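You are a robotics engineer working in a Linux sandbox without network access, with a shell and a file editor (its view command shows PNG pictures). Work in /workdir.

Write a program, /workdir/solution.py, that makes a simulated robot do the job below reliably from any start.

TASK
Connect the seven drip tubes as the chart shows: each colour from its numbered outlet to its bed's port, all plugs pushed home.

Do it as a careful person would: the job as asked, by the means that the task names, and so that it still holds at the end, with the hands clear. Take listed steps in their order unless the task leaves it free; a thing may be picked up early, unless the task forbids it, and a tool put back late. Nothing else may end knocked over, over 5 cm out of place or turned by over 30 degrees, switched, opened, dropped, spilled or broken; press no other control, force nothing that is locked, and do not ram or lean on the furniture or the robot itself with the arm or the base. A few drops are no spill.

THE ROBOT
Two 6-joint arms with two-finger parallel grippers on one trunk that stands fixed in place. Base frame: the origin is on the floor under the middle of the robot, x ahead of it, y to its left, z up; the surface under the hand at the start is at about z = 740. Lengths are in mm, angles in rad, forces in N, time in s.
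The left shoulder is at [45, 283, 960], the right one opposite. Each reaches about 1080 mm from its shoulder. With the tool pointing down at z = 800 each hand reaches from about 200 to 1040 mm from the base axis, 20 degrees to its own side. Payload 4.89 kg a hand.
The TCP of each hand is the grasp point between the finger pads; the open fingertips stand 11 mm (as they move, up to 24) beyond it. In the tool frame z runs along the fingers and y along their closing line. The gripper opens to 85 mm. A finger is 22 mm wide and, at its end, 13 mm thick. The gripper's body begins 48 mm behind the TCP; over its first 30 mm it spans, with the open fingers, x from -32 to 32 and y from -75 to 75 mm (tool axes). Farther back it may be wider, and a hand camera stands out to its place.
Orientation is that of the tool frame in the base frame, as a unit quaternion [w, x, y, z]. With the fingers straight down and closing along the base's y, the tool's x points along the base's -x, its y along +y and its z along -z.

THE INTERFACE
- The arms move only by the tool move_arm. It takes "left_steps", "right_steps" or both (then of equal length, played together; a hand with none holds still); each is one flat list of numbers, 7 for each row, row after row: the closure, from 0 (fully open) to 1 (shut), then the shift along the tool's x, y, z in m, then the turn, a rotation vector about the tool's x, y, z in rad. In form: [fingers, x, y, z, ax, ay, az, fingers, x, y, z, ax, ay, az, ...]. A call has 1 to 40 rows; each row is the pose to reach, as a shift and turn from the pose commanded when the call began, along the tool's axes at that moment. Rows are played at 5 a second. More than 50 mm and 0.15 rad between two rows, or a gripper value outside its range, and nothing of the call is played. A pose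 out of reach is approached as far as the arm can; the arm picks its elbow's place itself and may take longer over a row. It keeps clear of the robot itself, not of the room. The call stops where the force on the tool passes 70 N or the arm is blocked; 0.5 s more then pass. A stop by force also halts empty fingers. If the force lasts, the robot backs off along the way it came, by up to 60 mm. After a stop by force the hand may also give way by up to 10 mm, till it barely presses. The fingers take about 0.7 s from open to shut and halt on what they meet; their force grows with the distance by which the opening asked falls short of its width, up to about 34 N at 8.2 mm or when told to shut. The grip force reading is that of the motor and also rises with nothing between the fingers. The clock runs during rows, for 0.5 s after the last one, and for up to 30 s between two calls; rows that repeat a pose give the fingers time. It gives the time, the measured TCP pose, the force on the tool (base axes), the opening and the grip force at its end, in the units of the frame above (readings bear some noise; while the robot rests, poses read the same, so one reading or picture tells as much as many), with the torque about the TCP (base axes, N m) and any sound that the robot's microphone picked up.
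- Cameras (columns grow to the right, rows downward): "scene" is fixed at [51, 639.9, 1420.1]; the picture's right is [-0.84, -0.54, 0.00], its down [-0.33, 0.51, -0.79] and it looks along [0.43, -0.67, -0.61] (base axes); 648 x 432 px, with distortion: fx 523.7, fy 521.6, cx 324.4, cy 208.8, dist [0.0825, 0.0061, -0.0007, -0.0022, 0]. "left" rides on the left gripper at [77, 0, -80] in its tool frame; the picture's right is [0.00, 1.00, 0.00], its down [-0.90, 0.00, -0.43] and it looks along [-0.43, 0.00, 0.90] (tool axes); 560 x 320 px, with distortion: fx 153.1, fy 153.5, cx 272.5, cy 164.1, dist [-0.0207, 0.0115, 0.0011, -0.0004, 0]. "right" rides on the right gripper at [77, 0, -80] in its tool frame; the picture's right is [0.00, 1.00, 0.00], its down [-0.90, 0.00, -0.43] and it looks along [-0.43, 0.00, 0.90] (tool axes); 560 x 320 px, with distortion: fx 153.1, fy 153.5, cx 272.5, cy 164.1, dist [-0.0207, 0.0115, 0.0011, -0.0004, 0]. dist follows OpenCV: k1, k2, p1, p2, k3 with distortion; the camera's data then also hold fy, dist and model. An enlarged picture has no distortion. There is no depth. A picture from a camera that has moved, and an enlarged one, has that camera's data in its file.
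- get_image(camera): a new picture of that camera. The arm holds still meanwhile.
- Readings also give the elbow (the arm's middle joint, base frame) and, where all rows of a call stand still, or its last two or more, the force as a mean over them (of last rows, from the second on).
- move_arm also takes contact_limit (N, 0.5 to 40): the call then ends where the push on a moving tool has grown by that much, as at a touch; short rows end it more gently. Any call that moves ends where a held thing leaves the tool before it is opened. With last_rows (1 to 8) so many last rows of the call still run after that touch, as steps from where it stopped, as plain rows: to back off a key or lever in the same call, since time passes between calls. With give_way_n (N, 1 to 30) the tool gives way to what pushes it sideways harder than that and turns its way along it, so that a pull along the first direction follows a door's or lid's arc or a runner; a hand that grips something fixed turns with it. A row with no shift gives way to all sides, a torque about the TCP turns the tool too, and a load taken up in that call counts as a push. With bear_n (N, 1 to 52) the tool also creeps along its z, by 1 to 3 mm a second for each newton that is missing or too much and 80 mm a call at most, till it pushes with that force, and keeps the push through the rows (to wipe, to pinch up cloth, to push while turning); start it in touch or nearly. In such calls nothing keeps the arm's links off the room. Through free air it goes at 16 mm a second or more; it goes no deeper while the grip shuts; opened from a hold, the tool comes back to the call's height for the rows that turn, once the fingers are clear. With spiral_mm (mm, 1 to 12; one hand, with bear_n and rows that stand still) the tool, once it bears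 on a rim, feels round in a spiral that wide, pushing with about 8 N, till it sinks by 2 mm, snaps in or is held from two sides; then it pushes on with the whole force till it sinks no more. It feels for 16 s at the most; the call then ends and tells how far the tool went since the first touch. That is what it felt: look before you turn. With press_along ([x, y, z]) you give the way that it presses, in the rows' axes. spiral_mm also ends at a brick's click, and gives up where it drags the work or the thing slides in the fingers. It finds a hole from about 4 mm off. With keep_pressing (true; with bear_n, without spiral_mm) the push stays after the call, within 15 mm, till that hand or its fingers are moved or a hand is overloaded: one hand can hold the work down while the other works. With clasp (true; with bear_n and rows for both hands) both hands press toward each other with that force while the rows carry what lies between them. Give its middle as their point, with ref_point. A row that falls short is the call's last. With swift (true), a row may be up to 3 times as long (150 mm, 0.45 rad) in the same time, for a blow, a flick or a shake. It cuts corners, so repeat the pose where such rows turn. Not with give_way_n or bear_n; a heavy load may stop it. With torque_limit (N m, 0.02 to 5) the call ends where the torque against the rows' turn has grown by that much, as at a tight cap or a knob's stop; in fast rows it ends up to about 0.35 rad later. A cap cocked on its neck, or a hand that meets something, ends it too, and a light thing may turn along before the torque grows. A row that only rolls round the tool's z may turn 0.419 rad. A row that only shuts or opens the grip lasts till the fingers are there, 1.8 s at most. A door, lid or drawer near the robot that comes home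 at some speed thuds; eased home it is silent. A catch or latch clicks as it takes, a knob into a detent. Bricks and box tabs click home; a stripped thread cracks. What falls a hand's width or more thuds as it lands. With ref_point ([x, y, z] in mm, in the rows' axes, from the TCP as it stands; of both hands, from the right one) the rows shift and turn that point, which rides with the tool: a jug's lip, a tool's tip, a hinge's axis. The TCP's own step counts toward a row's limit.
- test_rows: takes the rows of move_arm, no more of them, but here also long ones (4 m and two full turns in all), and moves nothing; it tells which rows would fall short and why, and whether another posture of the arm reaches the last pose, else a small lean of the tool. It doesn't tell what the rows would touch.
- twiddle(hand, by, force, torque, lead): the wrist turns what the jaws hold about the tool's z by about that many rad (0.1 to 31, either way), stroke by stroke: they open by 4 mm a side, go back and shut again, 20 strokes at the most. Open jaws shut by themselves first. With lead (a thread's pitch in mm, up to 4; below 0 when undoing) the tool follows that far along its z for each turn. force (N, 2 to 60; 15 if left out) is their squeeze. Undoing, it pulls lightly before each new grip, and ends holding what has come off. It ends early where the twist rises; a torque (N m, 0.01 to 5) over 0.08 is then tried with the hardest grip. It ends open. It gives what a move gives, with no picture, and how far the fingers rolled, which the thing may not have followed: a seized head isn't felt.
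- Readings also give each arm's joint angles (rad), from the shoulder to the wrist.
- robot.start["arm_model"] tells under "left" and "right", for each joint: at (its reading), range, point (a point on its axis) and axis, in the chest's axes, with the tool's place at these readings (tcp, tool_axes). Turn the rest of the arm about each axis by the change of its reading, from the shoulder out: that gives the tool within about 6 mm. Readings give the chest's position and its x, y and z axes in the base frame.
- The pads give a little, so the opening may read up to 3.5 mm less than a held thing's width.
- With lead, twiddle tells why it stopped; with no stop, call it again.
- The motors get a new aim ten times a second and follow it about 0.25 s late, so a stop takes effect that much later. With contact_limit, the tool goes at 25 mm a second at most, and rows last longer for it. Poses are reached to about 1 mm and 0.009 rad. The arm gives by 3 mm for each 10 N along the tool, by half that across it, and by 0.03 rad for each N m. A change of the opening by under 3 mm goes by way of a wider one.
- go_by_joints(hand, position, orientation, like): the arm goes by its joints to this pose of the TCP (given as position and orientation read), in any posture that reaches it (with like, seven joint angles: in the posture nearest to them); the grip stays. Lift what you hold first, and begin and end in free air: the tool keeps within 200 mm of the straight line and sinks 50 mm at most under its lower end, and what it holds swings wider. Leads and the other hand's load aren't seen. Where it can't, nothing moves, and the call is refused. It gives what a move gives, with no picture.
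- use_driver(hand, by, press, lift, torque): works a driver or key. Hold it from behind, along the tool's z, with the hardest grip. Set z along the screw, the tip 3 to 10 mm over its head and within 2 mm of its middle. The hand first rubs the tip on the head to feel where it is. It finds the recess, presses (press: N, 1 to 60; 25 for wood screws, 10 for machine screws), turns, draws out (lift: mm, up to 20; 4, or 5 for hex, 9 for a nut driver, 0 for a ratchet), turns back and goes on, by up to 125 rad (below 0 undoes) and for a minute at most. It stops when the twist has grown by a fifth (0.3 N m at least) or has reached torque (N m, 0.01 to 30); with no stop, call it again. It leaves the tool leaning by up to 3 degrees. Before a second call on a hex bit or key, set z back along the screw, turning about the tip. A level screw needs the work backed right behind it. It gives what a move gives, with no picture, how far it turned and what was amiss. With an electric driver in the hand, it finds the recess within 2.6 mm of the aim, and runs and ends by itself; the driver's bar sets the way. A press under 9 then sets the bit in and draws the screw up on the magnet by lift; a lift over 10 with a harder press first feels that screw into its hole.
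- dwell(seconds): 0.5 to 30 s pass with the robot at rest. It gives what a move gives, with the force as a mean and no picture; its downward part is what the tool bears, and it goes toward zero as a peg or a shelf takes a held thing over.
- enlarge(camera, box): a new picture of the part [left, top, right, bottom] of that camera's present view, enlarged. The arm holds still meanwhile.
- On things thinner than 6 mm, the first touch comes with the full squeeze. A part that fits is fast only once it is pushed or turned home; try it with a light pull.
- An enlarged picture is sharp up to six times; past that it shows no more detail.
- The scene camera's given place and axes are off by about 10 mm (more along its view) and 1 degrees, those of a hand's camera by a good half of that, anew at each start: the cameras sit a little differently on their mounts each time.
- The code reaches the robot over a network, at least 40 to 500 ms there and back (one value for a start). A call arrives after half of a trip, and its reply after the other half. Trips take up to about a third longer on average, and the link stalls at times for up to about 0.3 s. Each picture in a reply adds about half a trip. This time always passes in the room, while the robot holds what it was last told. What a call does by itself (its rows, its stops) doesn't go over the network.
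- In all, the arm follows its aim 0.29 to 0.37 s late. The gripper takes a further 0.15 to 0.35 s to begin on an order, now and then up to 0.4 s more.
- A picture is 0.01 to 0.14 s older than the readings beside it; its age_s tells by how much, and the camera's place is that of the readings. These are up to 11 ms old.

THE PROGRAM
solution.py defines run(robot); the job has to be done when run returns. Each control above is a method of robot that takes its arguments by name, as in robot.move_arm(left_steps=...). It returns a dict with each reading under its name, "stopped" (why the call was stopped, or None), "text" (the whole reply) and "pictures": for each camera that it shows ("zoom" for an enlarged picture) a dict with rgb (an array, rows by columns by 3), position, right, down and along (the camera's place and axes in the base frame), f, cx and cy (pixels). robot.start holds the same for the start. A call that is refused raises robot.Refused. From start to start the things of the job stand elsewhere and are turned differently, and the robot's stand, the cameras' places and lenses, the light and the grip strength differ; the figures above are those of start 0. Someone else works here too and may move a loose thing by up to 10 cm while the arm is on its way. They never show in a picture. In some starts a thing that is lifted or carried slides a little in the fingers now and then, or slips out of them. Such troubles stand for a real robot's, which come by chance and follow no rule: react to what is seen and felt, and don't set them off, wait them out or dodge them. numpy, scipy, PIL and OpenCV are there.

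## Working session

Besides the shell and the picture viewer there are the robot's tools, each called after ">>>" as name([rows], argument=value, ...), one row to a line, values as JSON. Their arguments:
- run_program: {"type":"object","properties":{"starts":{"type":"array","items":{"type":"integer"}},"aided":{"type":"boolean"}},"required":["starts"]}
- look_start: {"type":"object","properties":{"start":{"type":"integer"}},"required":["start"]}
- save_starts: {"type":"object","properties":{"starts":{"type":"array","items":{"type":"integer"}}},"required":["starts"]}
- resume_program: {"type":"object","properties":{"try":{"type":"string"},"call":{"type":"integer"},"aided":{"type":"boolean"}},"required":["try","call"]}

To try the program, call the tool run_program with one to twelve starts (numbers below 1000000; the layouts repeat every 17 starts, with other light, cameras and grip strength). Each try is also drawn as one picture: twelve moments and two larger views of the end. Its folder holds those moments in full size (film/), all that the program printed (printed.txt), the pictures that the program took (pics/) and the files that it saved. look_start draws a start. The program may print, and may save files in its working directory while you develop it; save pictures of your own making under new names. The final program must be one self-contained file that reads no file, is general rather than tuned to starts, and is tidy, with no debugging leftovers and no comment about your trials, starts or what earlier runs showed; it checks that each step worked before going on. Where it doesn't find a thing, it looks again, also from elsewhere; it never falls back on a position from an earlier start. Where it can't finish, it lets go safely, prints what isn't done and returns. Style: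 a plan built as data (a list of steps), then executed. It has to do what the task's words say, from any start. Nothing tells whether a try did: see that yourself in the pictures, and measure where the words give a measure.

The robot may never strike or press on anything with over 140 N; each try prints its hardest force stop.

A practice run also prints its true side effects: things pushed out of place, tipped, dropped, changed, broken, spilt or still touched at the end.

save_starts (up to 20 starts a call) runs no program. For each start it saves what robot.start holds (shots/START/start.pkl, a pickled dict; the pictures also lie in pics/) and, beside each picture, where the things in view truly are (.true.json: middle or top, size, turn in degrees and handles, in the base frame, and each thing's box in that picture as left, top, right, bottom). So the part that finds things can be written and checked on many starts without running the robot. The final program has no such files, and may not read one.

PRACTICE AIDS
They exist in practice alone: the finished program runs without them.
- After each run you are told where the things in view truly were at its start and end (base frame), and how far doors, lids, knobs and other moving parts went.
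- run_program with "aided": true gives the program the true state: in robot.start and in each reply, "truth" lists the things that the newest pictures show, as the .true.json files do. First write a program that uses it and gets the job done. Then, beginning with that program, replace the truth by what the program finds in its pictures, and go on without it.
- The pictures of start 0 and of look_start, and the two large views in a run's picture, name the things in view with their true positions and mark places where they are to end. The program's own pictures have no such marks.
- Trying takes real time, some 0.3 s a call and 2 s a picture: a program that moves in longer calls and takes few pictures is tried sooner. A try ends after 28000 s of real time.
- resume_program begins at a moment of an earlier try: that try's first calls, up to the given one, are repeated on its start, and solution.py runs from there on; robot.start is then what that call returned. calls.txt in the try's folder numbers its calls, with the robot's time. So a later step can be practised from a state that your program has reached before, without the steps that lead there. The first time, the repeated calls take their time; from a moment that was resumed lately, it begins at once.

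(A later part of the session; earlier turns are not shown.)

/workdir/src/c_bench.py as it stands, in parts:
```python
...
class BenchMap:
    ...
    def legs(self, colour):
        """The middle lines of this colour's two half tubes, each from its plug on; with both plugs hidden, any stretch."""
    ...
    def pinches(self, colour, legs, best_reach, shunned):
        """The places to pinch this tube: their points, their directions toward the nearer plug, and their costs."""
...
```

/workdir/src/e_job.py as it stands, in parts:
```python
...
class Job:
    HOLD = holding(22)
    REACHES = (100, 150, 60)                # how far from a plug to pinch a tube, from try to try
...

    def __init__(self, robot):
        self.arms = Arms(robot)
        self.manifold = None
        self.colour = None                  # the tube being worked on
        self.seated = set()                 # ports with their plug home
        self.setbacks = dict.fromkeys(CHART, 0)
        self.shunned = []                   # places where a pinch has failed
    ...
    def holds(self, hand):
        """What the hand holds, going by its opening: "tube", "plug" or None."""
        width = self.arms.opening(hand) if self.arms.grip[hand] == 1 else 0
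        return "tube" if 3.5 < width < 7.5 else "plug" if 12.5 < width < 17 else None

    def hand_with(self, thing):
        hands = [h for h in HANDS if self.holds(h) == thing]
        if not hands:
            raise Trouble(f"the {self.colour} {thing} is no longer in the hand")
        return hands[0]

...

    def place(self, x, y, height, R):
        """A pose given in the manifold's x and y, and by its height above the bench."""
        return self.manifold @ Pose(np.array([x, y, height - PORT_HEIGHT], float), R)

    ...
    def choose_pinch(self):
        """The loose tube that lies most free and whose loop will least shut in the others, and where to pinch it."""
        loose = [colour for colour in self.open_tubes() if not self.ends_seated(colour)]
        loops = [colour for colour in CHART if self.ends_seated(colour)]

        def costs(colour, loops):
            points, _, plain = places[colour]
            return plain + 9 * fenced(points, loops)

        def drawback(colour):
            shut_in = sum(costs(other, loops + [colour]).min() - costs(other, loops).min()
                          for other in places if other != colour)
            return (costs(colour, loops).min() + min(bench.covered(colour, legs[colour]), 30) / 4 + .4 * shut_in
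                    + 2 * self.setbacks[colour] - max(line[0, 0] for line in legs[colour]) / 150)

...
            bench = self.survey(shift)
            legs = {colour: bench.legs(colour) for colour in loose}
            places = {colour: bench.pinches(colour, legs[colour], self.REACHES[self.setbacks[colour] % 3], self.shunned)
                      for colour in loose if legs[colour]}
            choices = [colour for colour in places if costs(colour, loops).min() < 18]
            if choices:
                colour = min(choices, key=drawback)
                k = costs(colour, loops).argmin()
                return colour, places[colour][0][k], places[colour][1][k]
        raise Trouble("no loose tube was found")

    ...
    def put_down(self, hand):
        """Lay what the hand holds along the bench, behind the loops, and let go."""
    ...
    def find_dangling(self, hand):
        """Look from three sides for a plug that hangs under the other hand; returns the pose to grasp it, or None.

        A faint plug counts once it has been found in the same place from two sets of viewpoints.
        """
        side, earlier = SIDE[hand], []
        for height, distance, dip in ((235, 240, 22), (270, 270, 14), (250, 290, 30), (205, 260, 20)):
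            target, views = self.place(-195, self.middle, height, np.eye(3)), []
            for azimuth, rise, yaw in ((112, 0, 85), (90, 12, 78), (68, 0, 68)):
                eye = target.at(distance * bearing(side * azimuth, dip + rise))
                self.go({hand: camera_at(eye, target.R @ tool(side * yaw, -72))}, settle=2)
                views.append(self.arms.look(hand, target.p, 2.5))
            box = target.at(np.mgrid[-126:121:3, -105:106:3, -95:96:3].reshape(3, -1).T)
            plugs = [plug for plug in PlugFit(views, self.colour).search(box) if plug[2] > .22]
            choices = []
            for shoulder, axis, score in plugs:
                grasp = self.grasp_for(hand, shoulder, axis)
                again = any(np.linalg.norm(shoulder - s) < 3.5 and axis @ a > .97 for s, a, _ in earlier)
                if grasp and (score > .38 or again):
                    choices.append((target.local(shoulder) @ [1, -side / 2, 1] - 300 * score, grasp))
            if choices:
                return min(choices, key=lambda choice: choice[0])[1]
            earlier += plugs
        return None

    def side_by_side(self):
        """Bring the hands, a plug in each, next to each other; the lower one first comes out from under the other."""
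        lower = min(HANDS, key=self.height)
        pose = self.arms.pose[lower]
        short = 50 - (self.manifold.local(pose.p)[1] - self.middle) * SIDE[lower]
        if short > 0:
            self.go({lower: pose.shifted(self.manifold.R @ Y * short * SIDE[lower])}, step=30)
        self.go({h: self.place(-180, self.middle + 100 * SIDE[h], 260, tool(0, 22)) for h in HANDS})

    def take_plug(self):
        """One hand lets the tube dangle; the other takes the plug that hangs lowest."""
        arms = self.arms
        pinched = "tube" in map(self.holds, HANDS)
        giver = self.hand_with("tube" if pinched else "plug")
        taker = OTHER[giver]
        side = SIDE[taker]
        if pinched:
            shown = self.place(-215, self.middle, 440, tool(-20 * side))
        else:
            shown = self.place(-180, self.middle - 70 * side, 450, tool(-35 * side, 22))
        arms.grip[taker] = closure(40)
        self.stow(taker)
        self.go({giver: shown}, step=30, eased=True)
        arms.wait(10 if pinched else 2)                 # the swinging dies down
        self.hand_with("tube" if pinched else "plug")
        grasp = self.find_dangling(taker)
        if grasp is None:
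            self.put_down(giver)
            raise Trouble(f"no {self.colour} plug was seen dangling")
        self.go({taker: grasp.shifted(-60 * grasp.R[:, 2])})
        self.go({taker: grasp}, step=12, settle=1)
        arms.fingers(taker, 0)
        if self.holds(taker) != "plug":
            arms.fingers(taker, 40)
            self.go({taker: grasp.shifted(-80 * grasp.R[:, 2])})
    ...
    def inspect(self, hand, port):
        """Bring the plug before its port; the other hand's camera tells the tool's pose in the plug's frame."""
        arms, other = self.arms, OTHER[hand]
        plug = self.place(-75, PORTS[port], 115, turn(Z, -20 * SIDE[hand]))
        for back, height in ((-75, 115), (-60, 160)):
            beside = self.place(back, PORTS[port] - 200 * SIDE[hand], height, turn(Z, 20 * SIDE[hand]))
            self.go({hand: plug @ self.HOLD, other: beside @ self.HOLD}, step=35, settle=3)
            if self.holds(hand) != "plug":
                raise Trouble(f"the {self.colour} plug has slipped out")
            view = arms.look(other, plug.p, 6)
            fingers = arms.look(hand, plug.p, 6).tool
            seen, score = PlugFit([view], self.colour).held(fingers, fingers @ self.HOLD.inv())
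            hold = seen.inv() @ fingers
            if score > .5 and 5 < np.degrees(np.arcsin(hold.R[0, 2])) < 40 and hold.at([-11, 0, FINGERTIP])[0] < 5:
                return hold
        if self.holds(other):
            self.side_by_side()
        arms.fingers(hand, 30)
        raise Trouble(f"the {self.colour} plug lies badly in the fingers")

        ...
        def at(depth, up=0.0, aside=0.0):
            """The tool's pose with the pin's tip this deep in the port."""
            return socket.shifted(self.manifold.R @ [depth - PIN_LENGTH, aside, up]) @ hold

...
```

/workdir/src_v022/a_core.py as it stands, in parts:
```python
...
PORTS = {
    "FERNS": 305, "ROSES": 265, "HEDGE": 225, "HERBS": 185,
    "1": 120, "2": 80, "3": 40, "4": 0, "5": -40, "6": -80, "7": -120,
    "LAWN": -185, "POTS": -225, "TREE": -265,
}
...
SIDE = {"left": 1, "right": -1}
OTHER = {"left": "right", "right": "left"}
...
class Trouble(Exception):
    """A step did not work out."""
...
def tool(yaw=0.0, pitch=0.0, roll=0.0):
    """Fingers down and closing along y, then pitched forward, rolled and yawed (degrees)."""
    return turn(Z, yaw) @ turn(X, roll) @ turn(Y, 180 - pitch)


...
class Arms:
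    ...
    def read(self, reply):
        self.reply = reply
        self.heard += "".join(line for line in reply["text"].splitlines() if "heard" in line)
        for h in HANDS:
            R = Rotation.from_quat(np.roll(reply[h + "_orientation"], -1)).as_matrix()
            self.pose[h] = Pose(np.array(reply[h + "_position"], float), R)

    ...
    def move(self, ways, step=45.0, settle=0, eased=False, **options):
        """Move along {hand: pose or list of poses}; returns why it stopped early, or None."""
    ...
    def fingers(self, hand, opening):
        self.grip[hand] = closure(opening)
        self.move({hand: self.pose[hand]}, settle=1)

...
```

View /workdir/v/a.png

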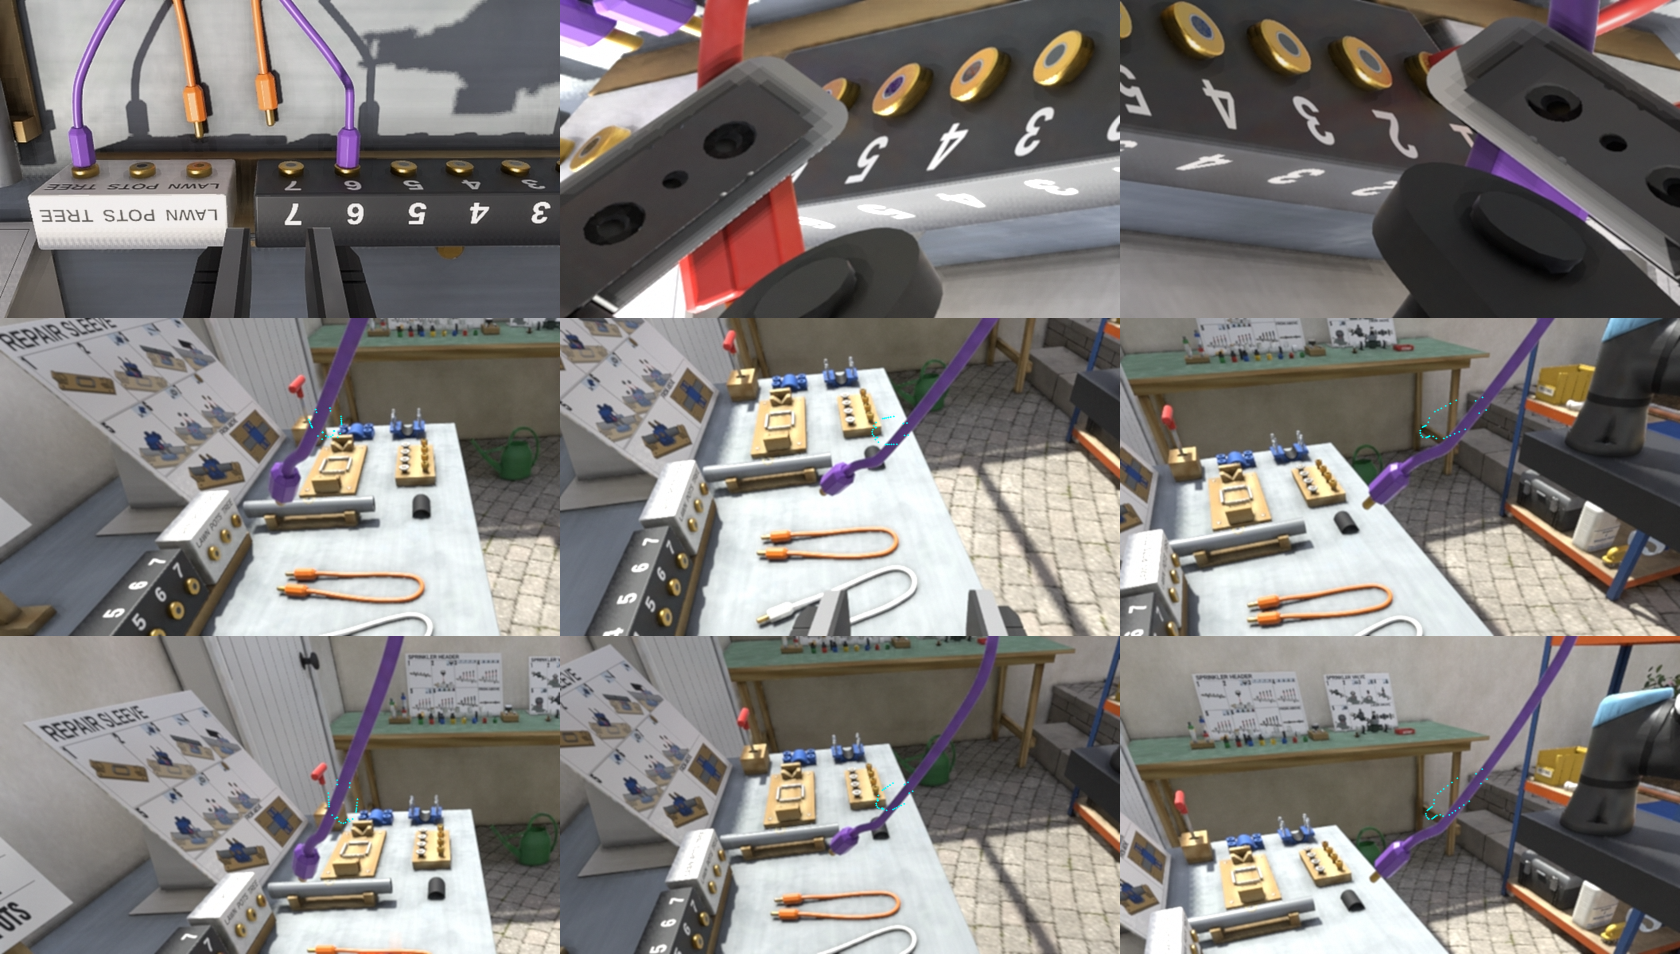

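```bash
cd /workdir && python - <<'E'
p='src/e_job.py';s=open(p).read()
def rep(a,b):
    global s
    assert s.count(a)==1,a
    s=s.replace(a,b)
rep('''            target, views = self.place(-195, self.middle, height, np.eye(3)), []
''','''            if not self.holds(OTHER[hand]):
                raise Trouble(f"the {self.colour} tube has slipped out")
            target, views = self.place(-195, self.middle, height, np.eye(3)), []
''')
rep("box = target.at(np.mgrid[-126:121:3, -105:106:3, -95:96:3].reshape(3, -1).T)","box = target.at(np.mgrid[-126:121:3, -165:100:3, -95:96:3].reshape(3, -1).T * [1, side, 1])")
rep('''            earlier += plugs
        return None
''','''            earlier += plugs
        raise Trouble(f"no {self.colour} plug was seen dangling")
''')
rep("returns the pose to grasp it, or None.\n\n","returns the pose to grasp it.\n\n")
rep('''        self.hand_with("tube" if pinched else "plug")
        grasp = self.find_dangling(taker)
        if grasp is None:
            self.put_down(giver)
            raise Trouble(f"no {self.colour} plug was seen dangling")
''','''        grasp = self.find_dangling(taker)
''')
rep('''        if pinched:
            shown = self.place(-215, self.middle, 440, tool(-20 * side))
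        else:
            shown = self.place(-180, self.middle - 70 * side, 450, tool(-35 * side, 22))
''','''        swing = self.varied(self.colour, (0, -45, 45))
        if pinched:
            shown = self.place(-215, self.middle, 440, tool((swing - 20) * side))
        else:
            shown = self.place(-180, self.middle - 70 * side, 450, tool((swing - 35) * side, 22))
''')
rep('''    REACHES = (100, 150, 60)                # how far from a plug to pinch a tube, from try to try
''','')
rep('''            places = {colour: bench.pinches(colour, legs[colour], self.REACHES[self.setbacks[colour] % 3], self.shunned)
''','''            places = {colour: bench.pinches(colour, legs[colour], self.varied(colour, (100, 150, 60, 125)), self.shunned)
''')
rep('''    def place(self, x''','''    def varied(self, colour, choices):
        """Another of the choices after each setback with this tube."""
        return choices[self.setbacks[colour] % len(choices)]

    def place(self, x''')
rep("def side_by_side(self):","def side_by_side(self, height=260):")
rep("self.middle + 100 * SIDE[h], 260, tool(0, 22))","self.middle + 100 * SIDE[h], height, tool(0, 22))")
rep('''        if self.holds(other):
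            self.side_by_side()
        arms.fingers(hand, 30)
''','''        if self.holds(other):                           # let it dangle from the other hand, or lay it on the bench
            self.side_by_side(430)
        else:
            down = [self.place(-185, PORTS[port], height, plug.R) @ self.HOLD for height in (115, 35)]
            arms.move({hand: down}, step=5, contact_limit=8)
        arms.fingers(hand, 30)
''')
open(p,'w').write(s)
E
cat src/e_job.py
```

```text
# ---------------------------------------------------------------- doing the job
def holding(pitch):
    """The tool's pose in the frame of a plug that it holds, leaning forward by this much."""
    R = tool(0, pitch)
    return Pose(-18 * X - 15 * R[:, 2], R)


def bearing(azimuth, elevation):
    return turn(Z, azimuth) @ turn(Y, -elevation) @ X


def camera_at(point, R):
    """The tool pose with this orientation that puts the hand's camera at this point."""
    return Pose(point, R @ CAMERA.R) @ CAMERA.inv()


def aimed(point, azimuth, dip, twist, distance):
    """The tool pose from which the hand's camera looks straight at this point."""
    R = tool(azimuth, 64.5 - dip) @ CAMERA.R @ turn(Z, twist)
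    return Pose(point - distance * R[:, 2], R) @ CAMERA.inv()


def hand_for(colour, port):
    """Each hand serves the tube's end on its own side."""
    return "left" if PORTS[port] == max(PORTS[p] for p in CHART[colour]) else "right"


class Job:
    HOLD = holding(22)
    PATIENCE = 9                            # setbacks after which a tube is left alone

    def __init__(self, robot):
        self.arms = Arms(robot)
        self.manifold = None
        self.colour = None                  # the tube being worked on
        self.seated = set()                 # ports with their plug home
        self.setbacks = dict.fromkeys(CHART, 0)
        self.shunned = []                   # places where a pinch has failed

    # ------------------------------------------------------------ state and places
    def holds(self, hand):
        """What the hand holds, going by its opening: "tube", "plug" or None."""
        width = self.arms.opening(hand) if self.arms.grip[hand] == 1 else 0
        return "tube" if 3.5 < width < 7.5 else "plug" if 12.5 < width < 17 else None

    def hand_with(self, thing):
        hands = [h for h in HANDS if self.holds(h) == thing]
        if not hands:
            raise Trouble(f"the {self.colour} {thing} is no longer in the hand")
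        return hands[0]

    def ends_seated(self, colour):
        return len(self.seated.intersection(CHART[colour]))

    def open_tubes(self):
        return [colour for colour in CHART if self.ends_seated(colour) < 2 and self.setbacks[colour] < self.PATIENCE]

    def varied(self, colour, choices):
        """Another of the choices after each setback with this tube."""
        return choices[self.setbacks[colour] % len(choices)]

    def place(self, x, y, height, R):
        """A pose given in the manifold's x and y, and by its height above the bench."""
        return self.manifold @ Pose(np.array([x, y, height - PORT_HEIGHT], float), R)

    def port(self, name, hand):
        """The pose of a plug that is home in this port, rolled so that the hand leans outward."""
        return self.place(0, PORTS[name], PORT_HEIGHT, turn(X, -12 * SIDE[hand]))

    @property
    def middle(self):
        """The y on the manifold where the hands meet."""
        return np.clip(-self.manifold.p[1], -100, 150)

    def height(self, hand):
        return self.manifold.local(self.arms.pose[hand].p)[2] + PORT_HEIGHT

    def rest(self, hand):
        return self.place(-170, self.middle + 330 * SIDE[hand], 360, tool())

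    def go(self, ways, **options):
        stopped = self.arms.move(ways, **options)
        if stopped:
            raise Trouble(stopped)
        for hand, way in ways.items():
            miss = self.arms.pose[hand].inv() @ (way[-1] if isinstance(way, list) else way)
            if np.linalg.norm(miss.p) > 15 or np.linalg.norm(rotvec(miss.R)) > .1:
                raise Trouble(f"the {hand} hand fell short of its goal")

    def stow(self, hand):
        """Take a hand to its resting place: up from the bench, or out from under the other hand, first."""
        pose, way = self.arms.pose[hand], []
        if self.height(hand) < 130:
            way = [pose.shifted((140 - self.height(hand)) * Z)]
        elif pose.R[2, 2] > -.6:
            short = 170 - (self.manifold.local(pose.p)[1] - self.middle) * SIDE[hand]
            way = [pose.shifted(self.manifold.R @ Y * max(short, 0) * SIDE[hand])]
        self.go({hand: way + [self.rest(hand)]})

    # ------------------------------------------------------------ steps
    def locate_manifold(self):
        arms = self.arms
        arms.grip = dict.fromkeys(HANDS, closure(16))
        for back, apart in ((340, 170), (300, 230), (420, 200)):
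            self.go({h: Pose(np.array([back, apart * SIDE[h], 1030.0]), tool(0, 35)) for h in HANDS}, settle=1)
            guess, score = find_manifold([arms.look(h, [back + 300, 130 * SIDE[h], 790], 2.5) for h in HANDS], 740)
            if score < 9:
                continue
            aim, views = {"left": guess.at(190 * Y), "right": guess.at(-150 * Y)}, []
            for way in ((0, 25, 0, 240), (-35, 30, -25, 220), (-25, 35, 25, 220), (0, 35, 35, 210),
                        (0, 55, 0, 220), (0, 35, -35, 210), (25, 35, -25, 220), (35, 30, 25, 220)):
                self.go({h: aimed(aim[h], *way) for h in HANDS}, settle=3)
                views += [arms.look(h, aim[h], 2.6) for h in HANDS]
            manifold, mounts, agreeing = calibrate(views, guess)
            if min(agreeing.values()) >= 5:
                self.manifold, arms.mount = manifold, mounts
                return
        raise Trouble("the manifold was not found")

    def survey(self, shift):
        """Map the bench from above; the shift changes the point of view and the shadows."""
        over = {"left": 235 + shift, "right": -145 + shift}
        self.arms.grip = dict.fromkeys(HANDS, closure(16))
        eyes = {h: self.place(-215, over[h], 450, tool(0, -10)) for h in HANDS}
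        self.go({h: camera_at(eyes[h].p, eyes[h].R) for h in HANDS}, settle=2)
        views = [self.arms.look(h, self.manifold.at([x, over[h], -PORT_HEIGHT]), 3.3) for h in HANDS for x in (-90, -320)]
        return BenchMap(views, self.manifold)

    def choose_pinch(self):
        """The loose tube that lies most free and whose loop will least shut in the others, and where to pinch it."""
        loose = [colour for colour in self.open_tubes() if not self.ends_seated(colour)]
        loops = [colour for colour in CHART if self.ends_seated(colour)]

        def costs(colour, loops):
            points, _, plain = places[colour]
            return plain + 9 * fenced(points, loops)

        def drawback(colour):
            shut_in = sum(costs(other, loops + [colour]).min() - costs(other, loops).min()
                          for other in places if other != colour)
            return (costs(colour, loops).min() + min(bench.covered(colour, legs[colour]), 30) / 4 + .4 * shut_in
                    + 2 * self.setbacks[colour] - max(line[0, 0] for line in legs[colour]) / 150)

        for shift in np.roll([0, 90, -90], -len(self.shunned)):
            bench = self.survey(shift)
            legs = {colour: bench.legs(colour) for colour in loose}
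            places = {colour: bench.pinches(colour, legs[colour], self.varied(colour, (100, 150, 60, 125)), self.shunned)
                      for colour in loose if legs[colour]}
            choices = [colour for colour in places if costs(colour, loops).min() < 18]
            if choices:
                colour = min(choices, key=drawback)
                k = costs(colour, loops).argmin()
                return colour, places[colour][0][k], places[colour][1][k]
        raise Trouble("no loose tube was found")

    def pick_up_tube(self):
        arms = self.arms
        self.colour = None
        self.colour, point, direction = self.choose_pinch()
        hand = "left" if point[1] > self.middle else "right"

        def above(height):
            return self.place(*point, FINGERTIP + height, tool(np.degrees(np.arctan2(direction[1], direction[0]))))

        self.shunned.append(point)
        self.go({hand: above(75), OTHER[hand]: self.rest(OTHER[hand])}, settle=2)
        close_up = BenchMap([arms.look(hand, above(-FINGERTIP).at(15 * X), 2.2)], self.manifold)
        point, direction = close_up.recentre(self.colour, point, direction)
        self.go({hand: above(60)})
        arms.move({hand: above(10)}, step=5, contact_limit=5)
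        if self.height(hand) < FINGERTIP + 14:
            arms.move({hand: above(-1)}, step=2, contact_limit=4)
            arms.fingers(hand, 0)
        if self.holds(hand) != "tube":
            raise Trouble(f"the fingers missed the {self.colour} tube")
        x = point[0] if point[0] > -170 else np.clip(point[0], -250, -200)      # within a loop: straight up
        if arms.move({hand: [above(80), self.place(x, point[1], 300, above(0).R)]}, step=5, contact_limit=8):
            if self.holds(hand):
                arms.move({hand: above(30)}, step=5, contact_limit=8)
                arms.fingers(hand, 20)
            raise Trouble(f"the {self.colour} tube did not come up")
        self.shunned.clear()

    def put_down(self, hand):
        """Lay what the hand holds along the bench, behind the loops, and let go."""
        self.stow(OTHER[hand])
        across_bench = tool(-60 * SIDE[hand])
        y = self.middle / 2 + 50 * SIDE[hand]
        self.go({hand: self.place(-240, y, 300, across_bench)}, step=20)
        self.arms.move({hand: self.place(-240, y, 60, across_bench)}, step=5, contact_limit=8)
        self.arms.fingers(hand, 30)

    def grasp_for(self, hand, shoulder, axis):
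        """The pose to grasp a dangling plug from the side, or None if the bench or the other hand is in the way."""
        grasp = Pose(shoulder, frame(axis, self.manifold.R @ bearing(70 * SIDE[hand], 0))) @ self.HOLD
        lowest = min(self.manifold.local(grasp.at([[0, 0, 0], [0, 0, -400]]))[:, 2]) + PORT_HEIGHT
        gap = self.arms.pose[OTHER[hand]].p - shoulder
        return grasp if lowest > 145 and grasp.R[2, 2] < .3 and gap[2] > 70 and np.linalg.norm(gap) > 135 else None

    def find_dangling(self, hand):
        """Look from three sides for a plug that hangs under the other hand; returns the pose to grasp it.

        A faint plug counts once it has been found in the same place from two sets of viewpoints.
        """
        side, earlier = SIDE[hand], []
        for height, distance, dip in ((235, 240, 22), (270, 270, 14), (250, 290, 30), (205, 260, 20)):
            if not self.holds(OTHER[hand]):
                raise Trouble(f"the {self.colour} tube has slipped out")
            target, views = self.place(-195, self.middle, height, np.eye(3)), []
            for azimuth, rise, yaw in ((112, 0, 85), (90, 12, 78), (68, 0, 68)):
                eye = target.at(distance * bearing(side * azimuth, dip + rise))
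                self.go({hand: camera_at(eye, target.R @ tool(side * yaw, -72))}, settle=2)
                views.append(self.arms.look(hand, target.p, 2.5))
            box = target.at(np.mgrid[-126:121:3, -165:100:3, -95:96:3].reshape(3, -1).T * [1, side, 1])
            plugs = [plug for plug in PlugFit(views, self.colour).search(box) if plug[2] > .22]
            choices = []
            for shoulder, axis, score in plugs:
                grasp = self.grasp_for(hand, shoulder, axis)
                again = any(np.linalg.norm(shoulder - s) < 3.5 and axis @ a > .97 for s, a, _ in earlier)
                if grasp and (score > .38 or again):
                    choices.append((target.local(shoulder) @ [1, -side / 2, 1] - 300 * score, grasp))
            if choices:
                return min(choices, key=lambda choice: choice[0])[1]
            earlier += plugs
        raise Trouble(f"no {self.colour} plug was seen dangling")

    def side_by_side(self, height=260):
        """Bring the hands, a plug in each, next to each other; the lower one first comes out from under the other."""
        lower = min(HANDS, key=self.height)
        pose = self.arms.pose[lower]
        short = 50 - (self.manifold.local(pose.p)[1] - self.middle) * SIDE[lower]
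        if short > 0:
            self.go({lower: pose.shifted(self.manifold.R @ Y * short * SIDE[lower])}, step=30)
        self.go({h: self.place(-180, self.middle + 100 * SIDE[h], height, tool(0, 22)) for h in HANDS})

    def take_plug(self):
        """One hand lets the tube dangle; the other takes the plug that hangs lowest."""
        arms = self.arms
        pinched = "tube" in map(self.holds, HANDS)
        giver = self.hand_with("tube" if pinched else "plug")
        taker = OTHER[giver]
        side = SIDE[taker]
        swing = self.varied(self.colour, (0, -45, 45))
        if pinched:
            shown = self.place(-215, self.middle, 440, tool((swing - 20) * side))
        else:
            shown = self.place(-180, self.middle - 70 * side, 450, tool((swing - 35) * side, 22))
        arms.grip[taker] = closure(40)
        self.stow(taker)
        self.go({giver: shown}, step=30, eased=True)
        arms.wait(10 if pinched else 2)                 # the swinging dies down
        grasp = self.find_dangling(taker)
        self.go({taker: grasp.shifted(-60 * grasp.R[:, 2])})
        self.go({taker: grasp}, step=12, settle=1)
        arms.fingers(taker, 0)
        if self.holds(taker) != "plug":
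            arms.fingers(taker, 40)
            self.go({taker: grasp.shifted(-80 * grasp.R[:, 2])})
            raise Trouble(f"the fingers missed the {self.colour} plug")
        if pinched:
            arms.fingers(giver, 30)
            self.go({giver: shown.shifted(40 * Z)})
        else:
            self.side_by_side()

    def inspect(self, hand, port):
        """Bring the plug before its port; the other hand's camera tells the tool's pose in the plug's frame."""
        arms, other = self.arms, OTHER[hand]
        plug = self.place(-75, PORTS[port], 115, turn(Z, -20 * SIDE[hand]))
        for back, height in ((-75, 115), (-60, 160)):
            beside = self.place(back, PORTS[port] - 200 * SIDE[hand], height, turn(Z, 20 * SIDE[hand]))
            self.go({hand: plug @ self.HOLD, other: beside @ self.HOLD}, step=35, settle=3)
            if self.holds(hand) != "plug":
                raise Trouble(f"the {self.colour} plug has slipped out")
            view = arms.look(other, plug.p, 6)
            fingers = arms.look(hand, plug.p, 6).tool
            seen, score = PlugFit([view], self.colour).held(fingers, fingers @ self.HOLD.inv())
            hold = seen.inv() @ fingers
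            if score > .5 and 5 < np.degrees(np.arcsin(hold.R[0, 2])) < 40 and hold.at([-11, 0, FINGERTIP])[0] < 5:
                return hold
        if self.holds(other):                           # let it dangle from the other hand, or lay it on the bench
            self.side_by_side(430)
        else:
            down = [self.place(-185, PORTS[port], height, plug.R) @ self.HOLD for height in (115, 35)]
            arms.move({hand: down}, step=5, contact_limit=8)
        arms.fingers(hand, 30)
        raise Trouble(f"the {self.colour} plug lies badly in the fingers")

    def plug_in(self, end):
        arms = self.arms
        port = CHART[self.colour][end == "bed"]
        hand = hand_for(self.colour, port)
        socket = self.port(port, hand)

        def at(depth, up=0.0, aside=0.0):
            """The tool's pose with the pin's tip this deep in the port."""
            return socket.shifted(self.manifold.R @ [depth - PIN_LENGTH, aside, up]) @ hold

        def depth():
            return socket.local((arms.pose[hand] @ hold.inv()).p)[0] + PIN_LENGTH

        for nudge in ((0, 0), (0, 0), (1, 0), (-1, 0), (0, 1), (0, -1)):
            hold = self.inspect(hand, port)
            self.go({hand: [at(-14, 65), at(-12)]}, step=15)
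            self.go({hand: at(-6)}, step=4, settle=2)
            arms.look(hand, socket.p, 6)                # a picture gives the tool's pose most exactly
            arms.heard = ""
            arms.move({hand: [at(-3, *nudge), at(5, *nudge)]}, step=.8, contact_limit=9)
            if depth() > 1.2:
                arms.move({hand: at(PIN_LENGTH + 4, *nudge)}, step=1.5, contact_limit=20)
            if depth() > 6 and self.holds(hand) == "plug":
                break
            self.go({hand: [at(-14), at(-14, 65)]}, step=15)
        else:
            raise Trouble(f"the {self.colour} plug does not find port {port}")
        for _ in range(2):
            arms.look(hand, socket.p, 6)
            if "snap" in arms.heard and depth() > PIN_LENGTH - 1.5:
                break
            stuck = min(depth(), PIN_LENGTH)            # the fingers may touch the port: grip farther back
            arms.fingers(hand, 22)
            hold = self.HOLD.shifted(-4 * X)
            self.go({hand: at(stuck)}, step=3)
            arms.fingers(hand, 0)
            arms.move({hand: at(PIN_LENGTH + 6)}, step=1.5, contact_limit=22)
        if "snap" not in arms.heard:
            self.go({hand: [at(-14), at(-14, 65)]}, step=5)
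            raise Trouble(f"the {self.colour} plug did not snap into port {port}")
        self.seated.add(port)
        arms.fingers(hand, 24)
        self.go({hand: [at(PIN_LENGTH - 3, 25), at(-30, 65)]}, step=15)

    def unplug(self, colour):
        """Pull out a tube's one seated plug, so that its loose end can be let dangle again."""
        self.colour = colour
        port, = self.seated.intersection(CHART[colour])
        hand = hand_for(colour, port)
        grasp = self.port(port, hand) @ self.HOLD.shifted(-X)
        above = grasp.shifted(self.manifold.R @ [-5, 0, 65])
        self.arms.grip[hand] = closure(26)
        self.park()
        self.go({hand: above})
        self.go({hand: grasp.shifted(20 * Z)}, step=10)
        self.arms.move({hand: grasp}, step=3, contact_limit=8)
        self.arms.fingers(hand, 0)
        if self.holds(hand) == "plug":
            self.go({hand: grasp.shifted(self.manifold.R @ [-30, 0, 0])}, step=3)
            if self.holds(hand) != "plug":
                raise Trouble(f"the {colour} plug did not come out of port {port}")
        self.seated.remove(port)
        self.hand_with("plug")
        clear = [above.shifted(-25 * X), self.place(-180, PORTS[port], 330, tool(0, 22))]
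        if self.arms.move({hand: clear}, step=5, contact_limit=8):
            self.arms.fingers(hand, 24)
            raise Trouble(f"the {colour} tube did not come free")

    def check_plugs(self):
        """See that each port taken for done bears a plug of its colour, with none of the pin showing."""
        tops = np.array([[[x, y, PLUG_R - .3] for x in xs for y in (-2, 0, 2)] for xs in ((-4, -3, -2), (-20, -14, -8))])
        unseen = {port: colour for colour, ports in CHART.items() for port in ports if port in self.seated}
        aims = {"left": self.manifold.at(170 * Y), "right": self.manifold.at(-130 * Y)}
        self.colour, self.arms.grip = None, dict.fromkeys(HANDS, closure(16))
        for dip, distance in ((70, 300), (50, 280), (85, 330)):
            if unseen:
                self.go({h: aimed(aims[h], 0, dip, 0, distance) for h in HANDS}, settle=2)
                for view in [self.arms.look(h, aims[h], 2.8) for h in HANDS]:
                    for port, colour in list(unseen.items()):
                        top = self.manifold.at(tops + PORTS[port] * Y)
                        if view.sees(top).all() and view.sample(likeness(view, colour), top).mean(1).min() > .45:
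                            del unseen[port]
        if unseen:
            self.seated -= set(unseen)
            self.colour = next(iter(unseen.values()))
            raise Trouble("no plug is seen home in port " + ", ".join(unseen))

    def park(self):
        for hand in sorted(HANDS, key=self.height):
            self.stow(hand)

    # ------------------------------------------------------------ after a setback
    def note_setback(self):
        for colour in [self.colour] if self.colour else self.open_tubes():
            self.setbacks[colour] += 1 if self.colour else 3

    def recover(self):
        """Let go of what is of no use in the hands, and bring them to where the plan can go on from."""
        arms = self.arms
        giving_up = self.colour not in self.open_tubes()
        afresh = giving_up or self.setbacks[self.colour] % 3 == 0
        plugged = self.colour and self.ends_seated(self.colour)
        for hand in sorted(HANDS, key=self.height):
            if self.holds(hand) == "plug" and self.height(hand) < 100:          # out of the port, and over the loops
                back = arms.pose[hand].shifted(self.manifold.R @ [-25, 0, 0])
                arms.move({hand: [back, back.shifted(65 * Z)]}, step=15)
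        for hand in sorted(HANDS, key=self.height):
            held, partner = self.holds(hand), self.holds(OTHER[hand])
            if held and afresh and not plugged and not partner:
                self.put_down(hand)
            elif giving_up or not held or (held == "tube" and (plugged or partner)):
                arms.fingers(hand, max(24, arms.opening(hand)))
                self.stow(hand)
        if all(map(self.holds, HANDS)):
            self.side_by_side()


# ---------------------------------------------------------------- the plan
TUBE_STEPS = [("pick_up_tube",), ("take_plug",), ("take_plug",), ("plug_in", "bed"), ("plug_in", "outlet")]
MOST_SETBACKS = 40


def build_plan(job):
    """The steps that remain, given what is plugged in and what the hands hold."""
    plan = []
    held = [job.holds(hand) for hand in HANDS]
    for colour in sorted(job.open_tubes(), key=lambda colour: (colour != job.colour, not job.ends_seated(colour))):
        if colour == job.colour and any(held):
            plan += TUBE_STEPS[1 + held.count("plug") + 2 * job.ends_seated(colour):]
        elif job.ends_seated(colour):
            plan += [("unplug", colour), *TUBE_STEPS[2:]]
        else:
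            plan += TUBE_STEPS
    return plan + [("check_plugs",), ("park",)]


def execute(job, plan):
    """Carry out the steps in turn; returns whether all of them worked."""
    for name, *arguments in plan:
        try:
            getattr(job, name)(*arguments)
        except (Trouble, job.arms.robot.Refused) as error:
            print(f"{name}: {error}")
            return False
    return True


def run(robot):
    job = Job(robot)
    if execute(job, [("locate_manifold",)]):
        for _ in range(MOST_SETBACKS):
            if execute(job, build_plan(job)):
                break
            job.note_setback()
            execute(job, [("recover",)])
        else:
            job.colour = None
            execute(job, [("recover",)])
    for colour, (outlet, bed) in CHART.items():
        if job.ends_seated(colour) < 2:
            print(f"Not done: the {colour} tube from outlet {outlet} to {bed}.")
```

```bash
cd /workdir && sh mk.sh && wc -l src/*.py solution.py && cat mk.sh && cat sm.sh
```

```text
   220 src/a_core.py
   106 src/b_manifold.py
   184 src/c_bench.py
    98 src/d_plug.py
    63 src/dev.py
   451 src/e_job.py
  1122 solution.py
  2244 total
cat src/[a-e]_*.py src/dev.py $1 > solution.py; python -c "import ast;ast.parse(open('/workdir/solution.py').read())"
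grep -n -E "^== (pick|unplug|check|park)|TROUBLE|pinch|search|inhand|blocked|passed|pop|thud" runs/$1/out.txt | sed 's/views to//; s/(array//; s/  */ /g' | cut -c1-${2:-130}
```

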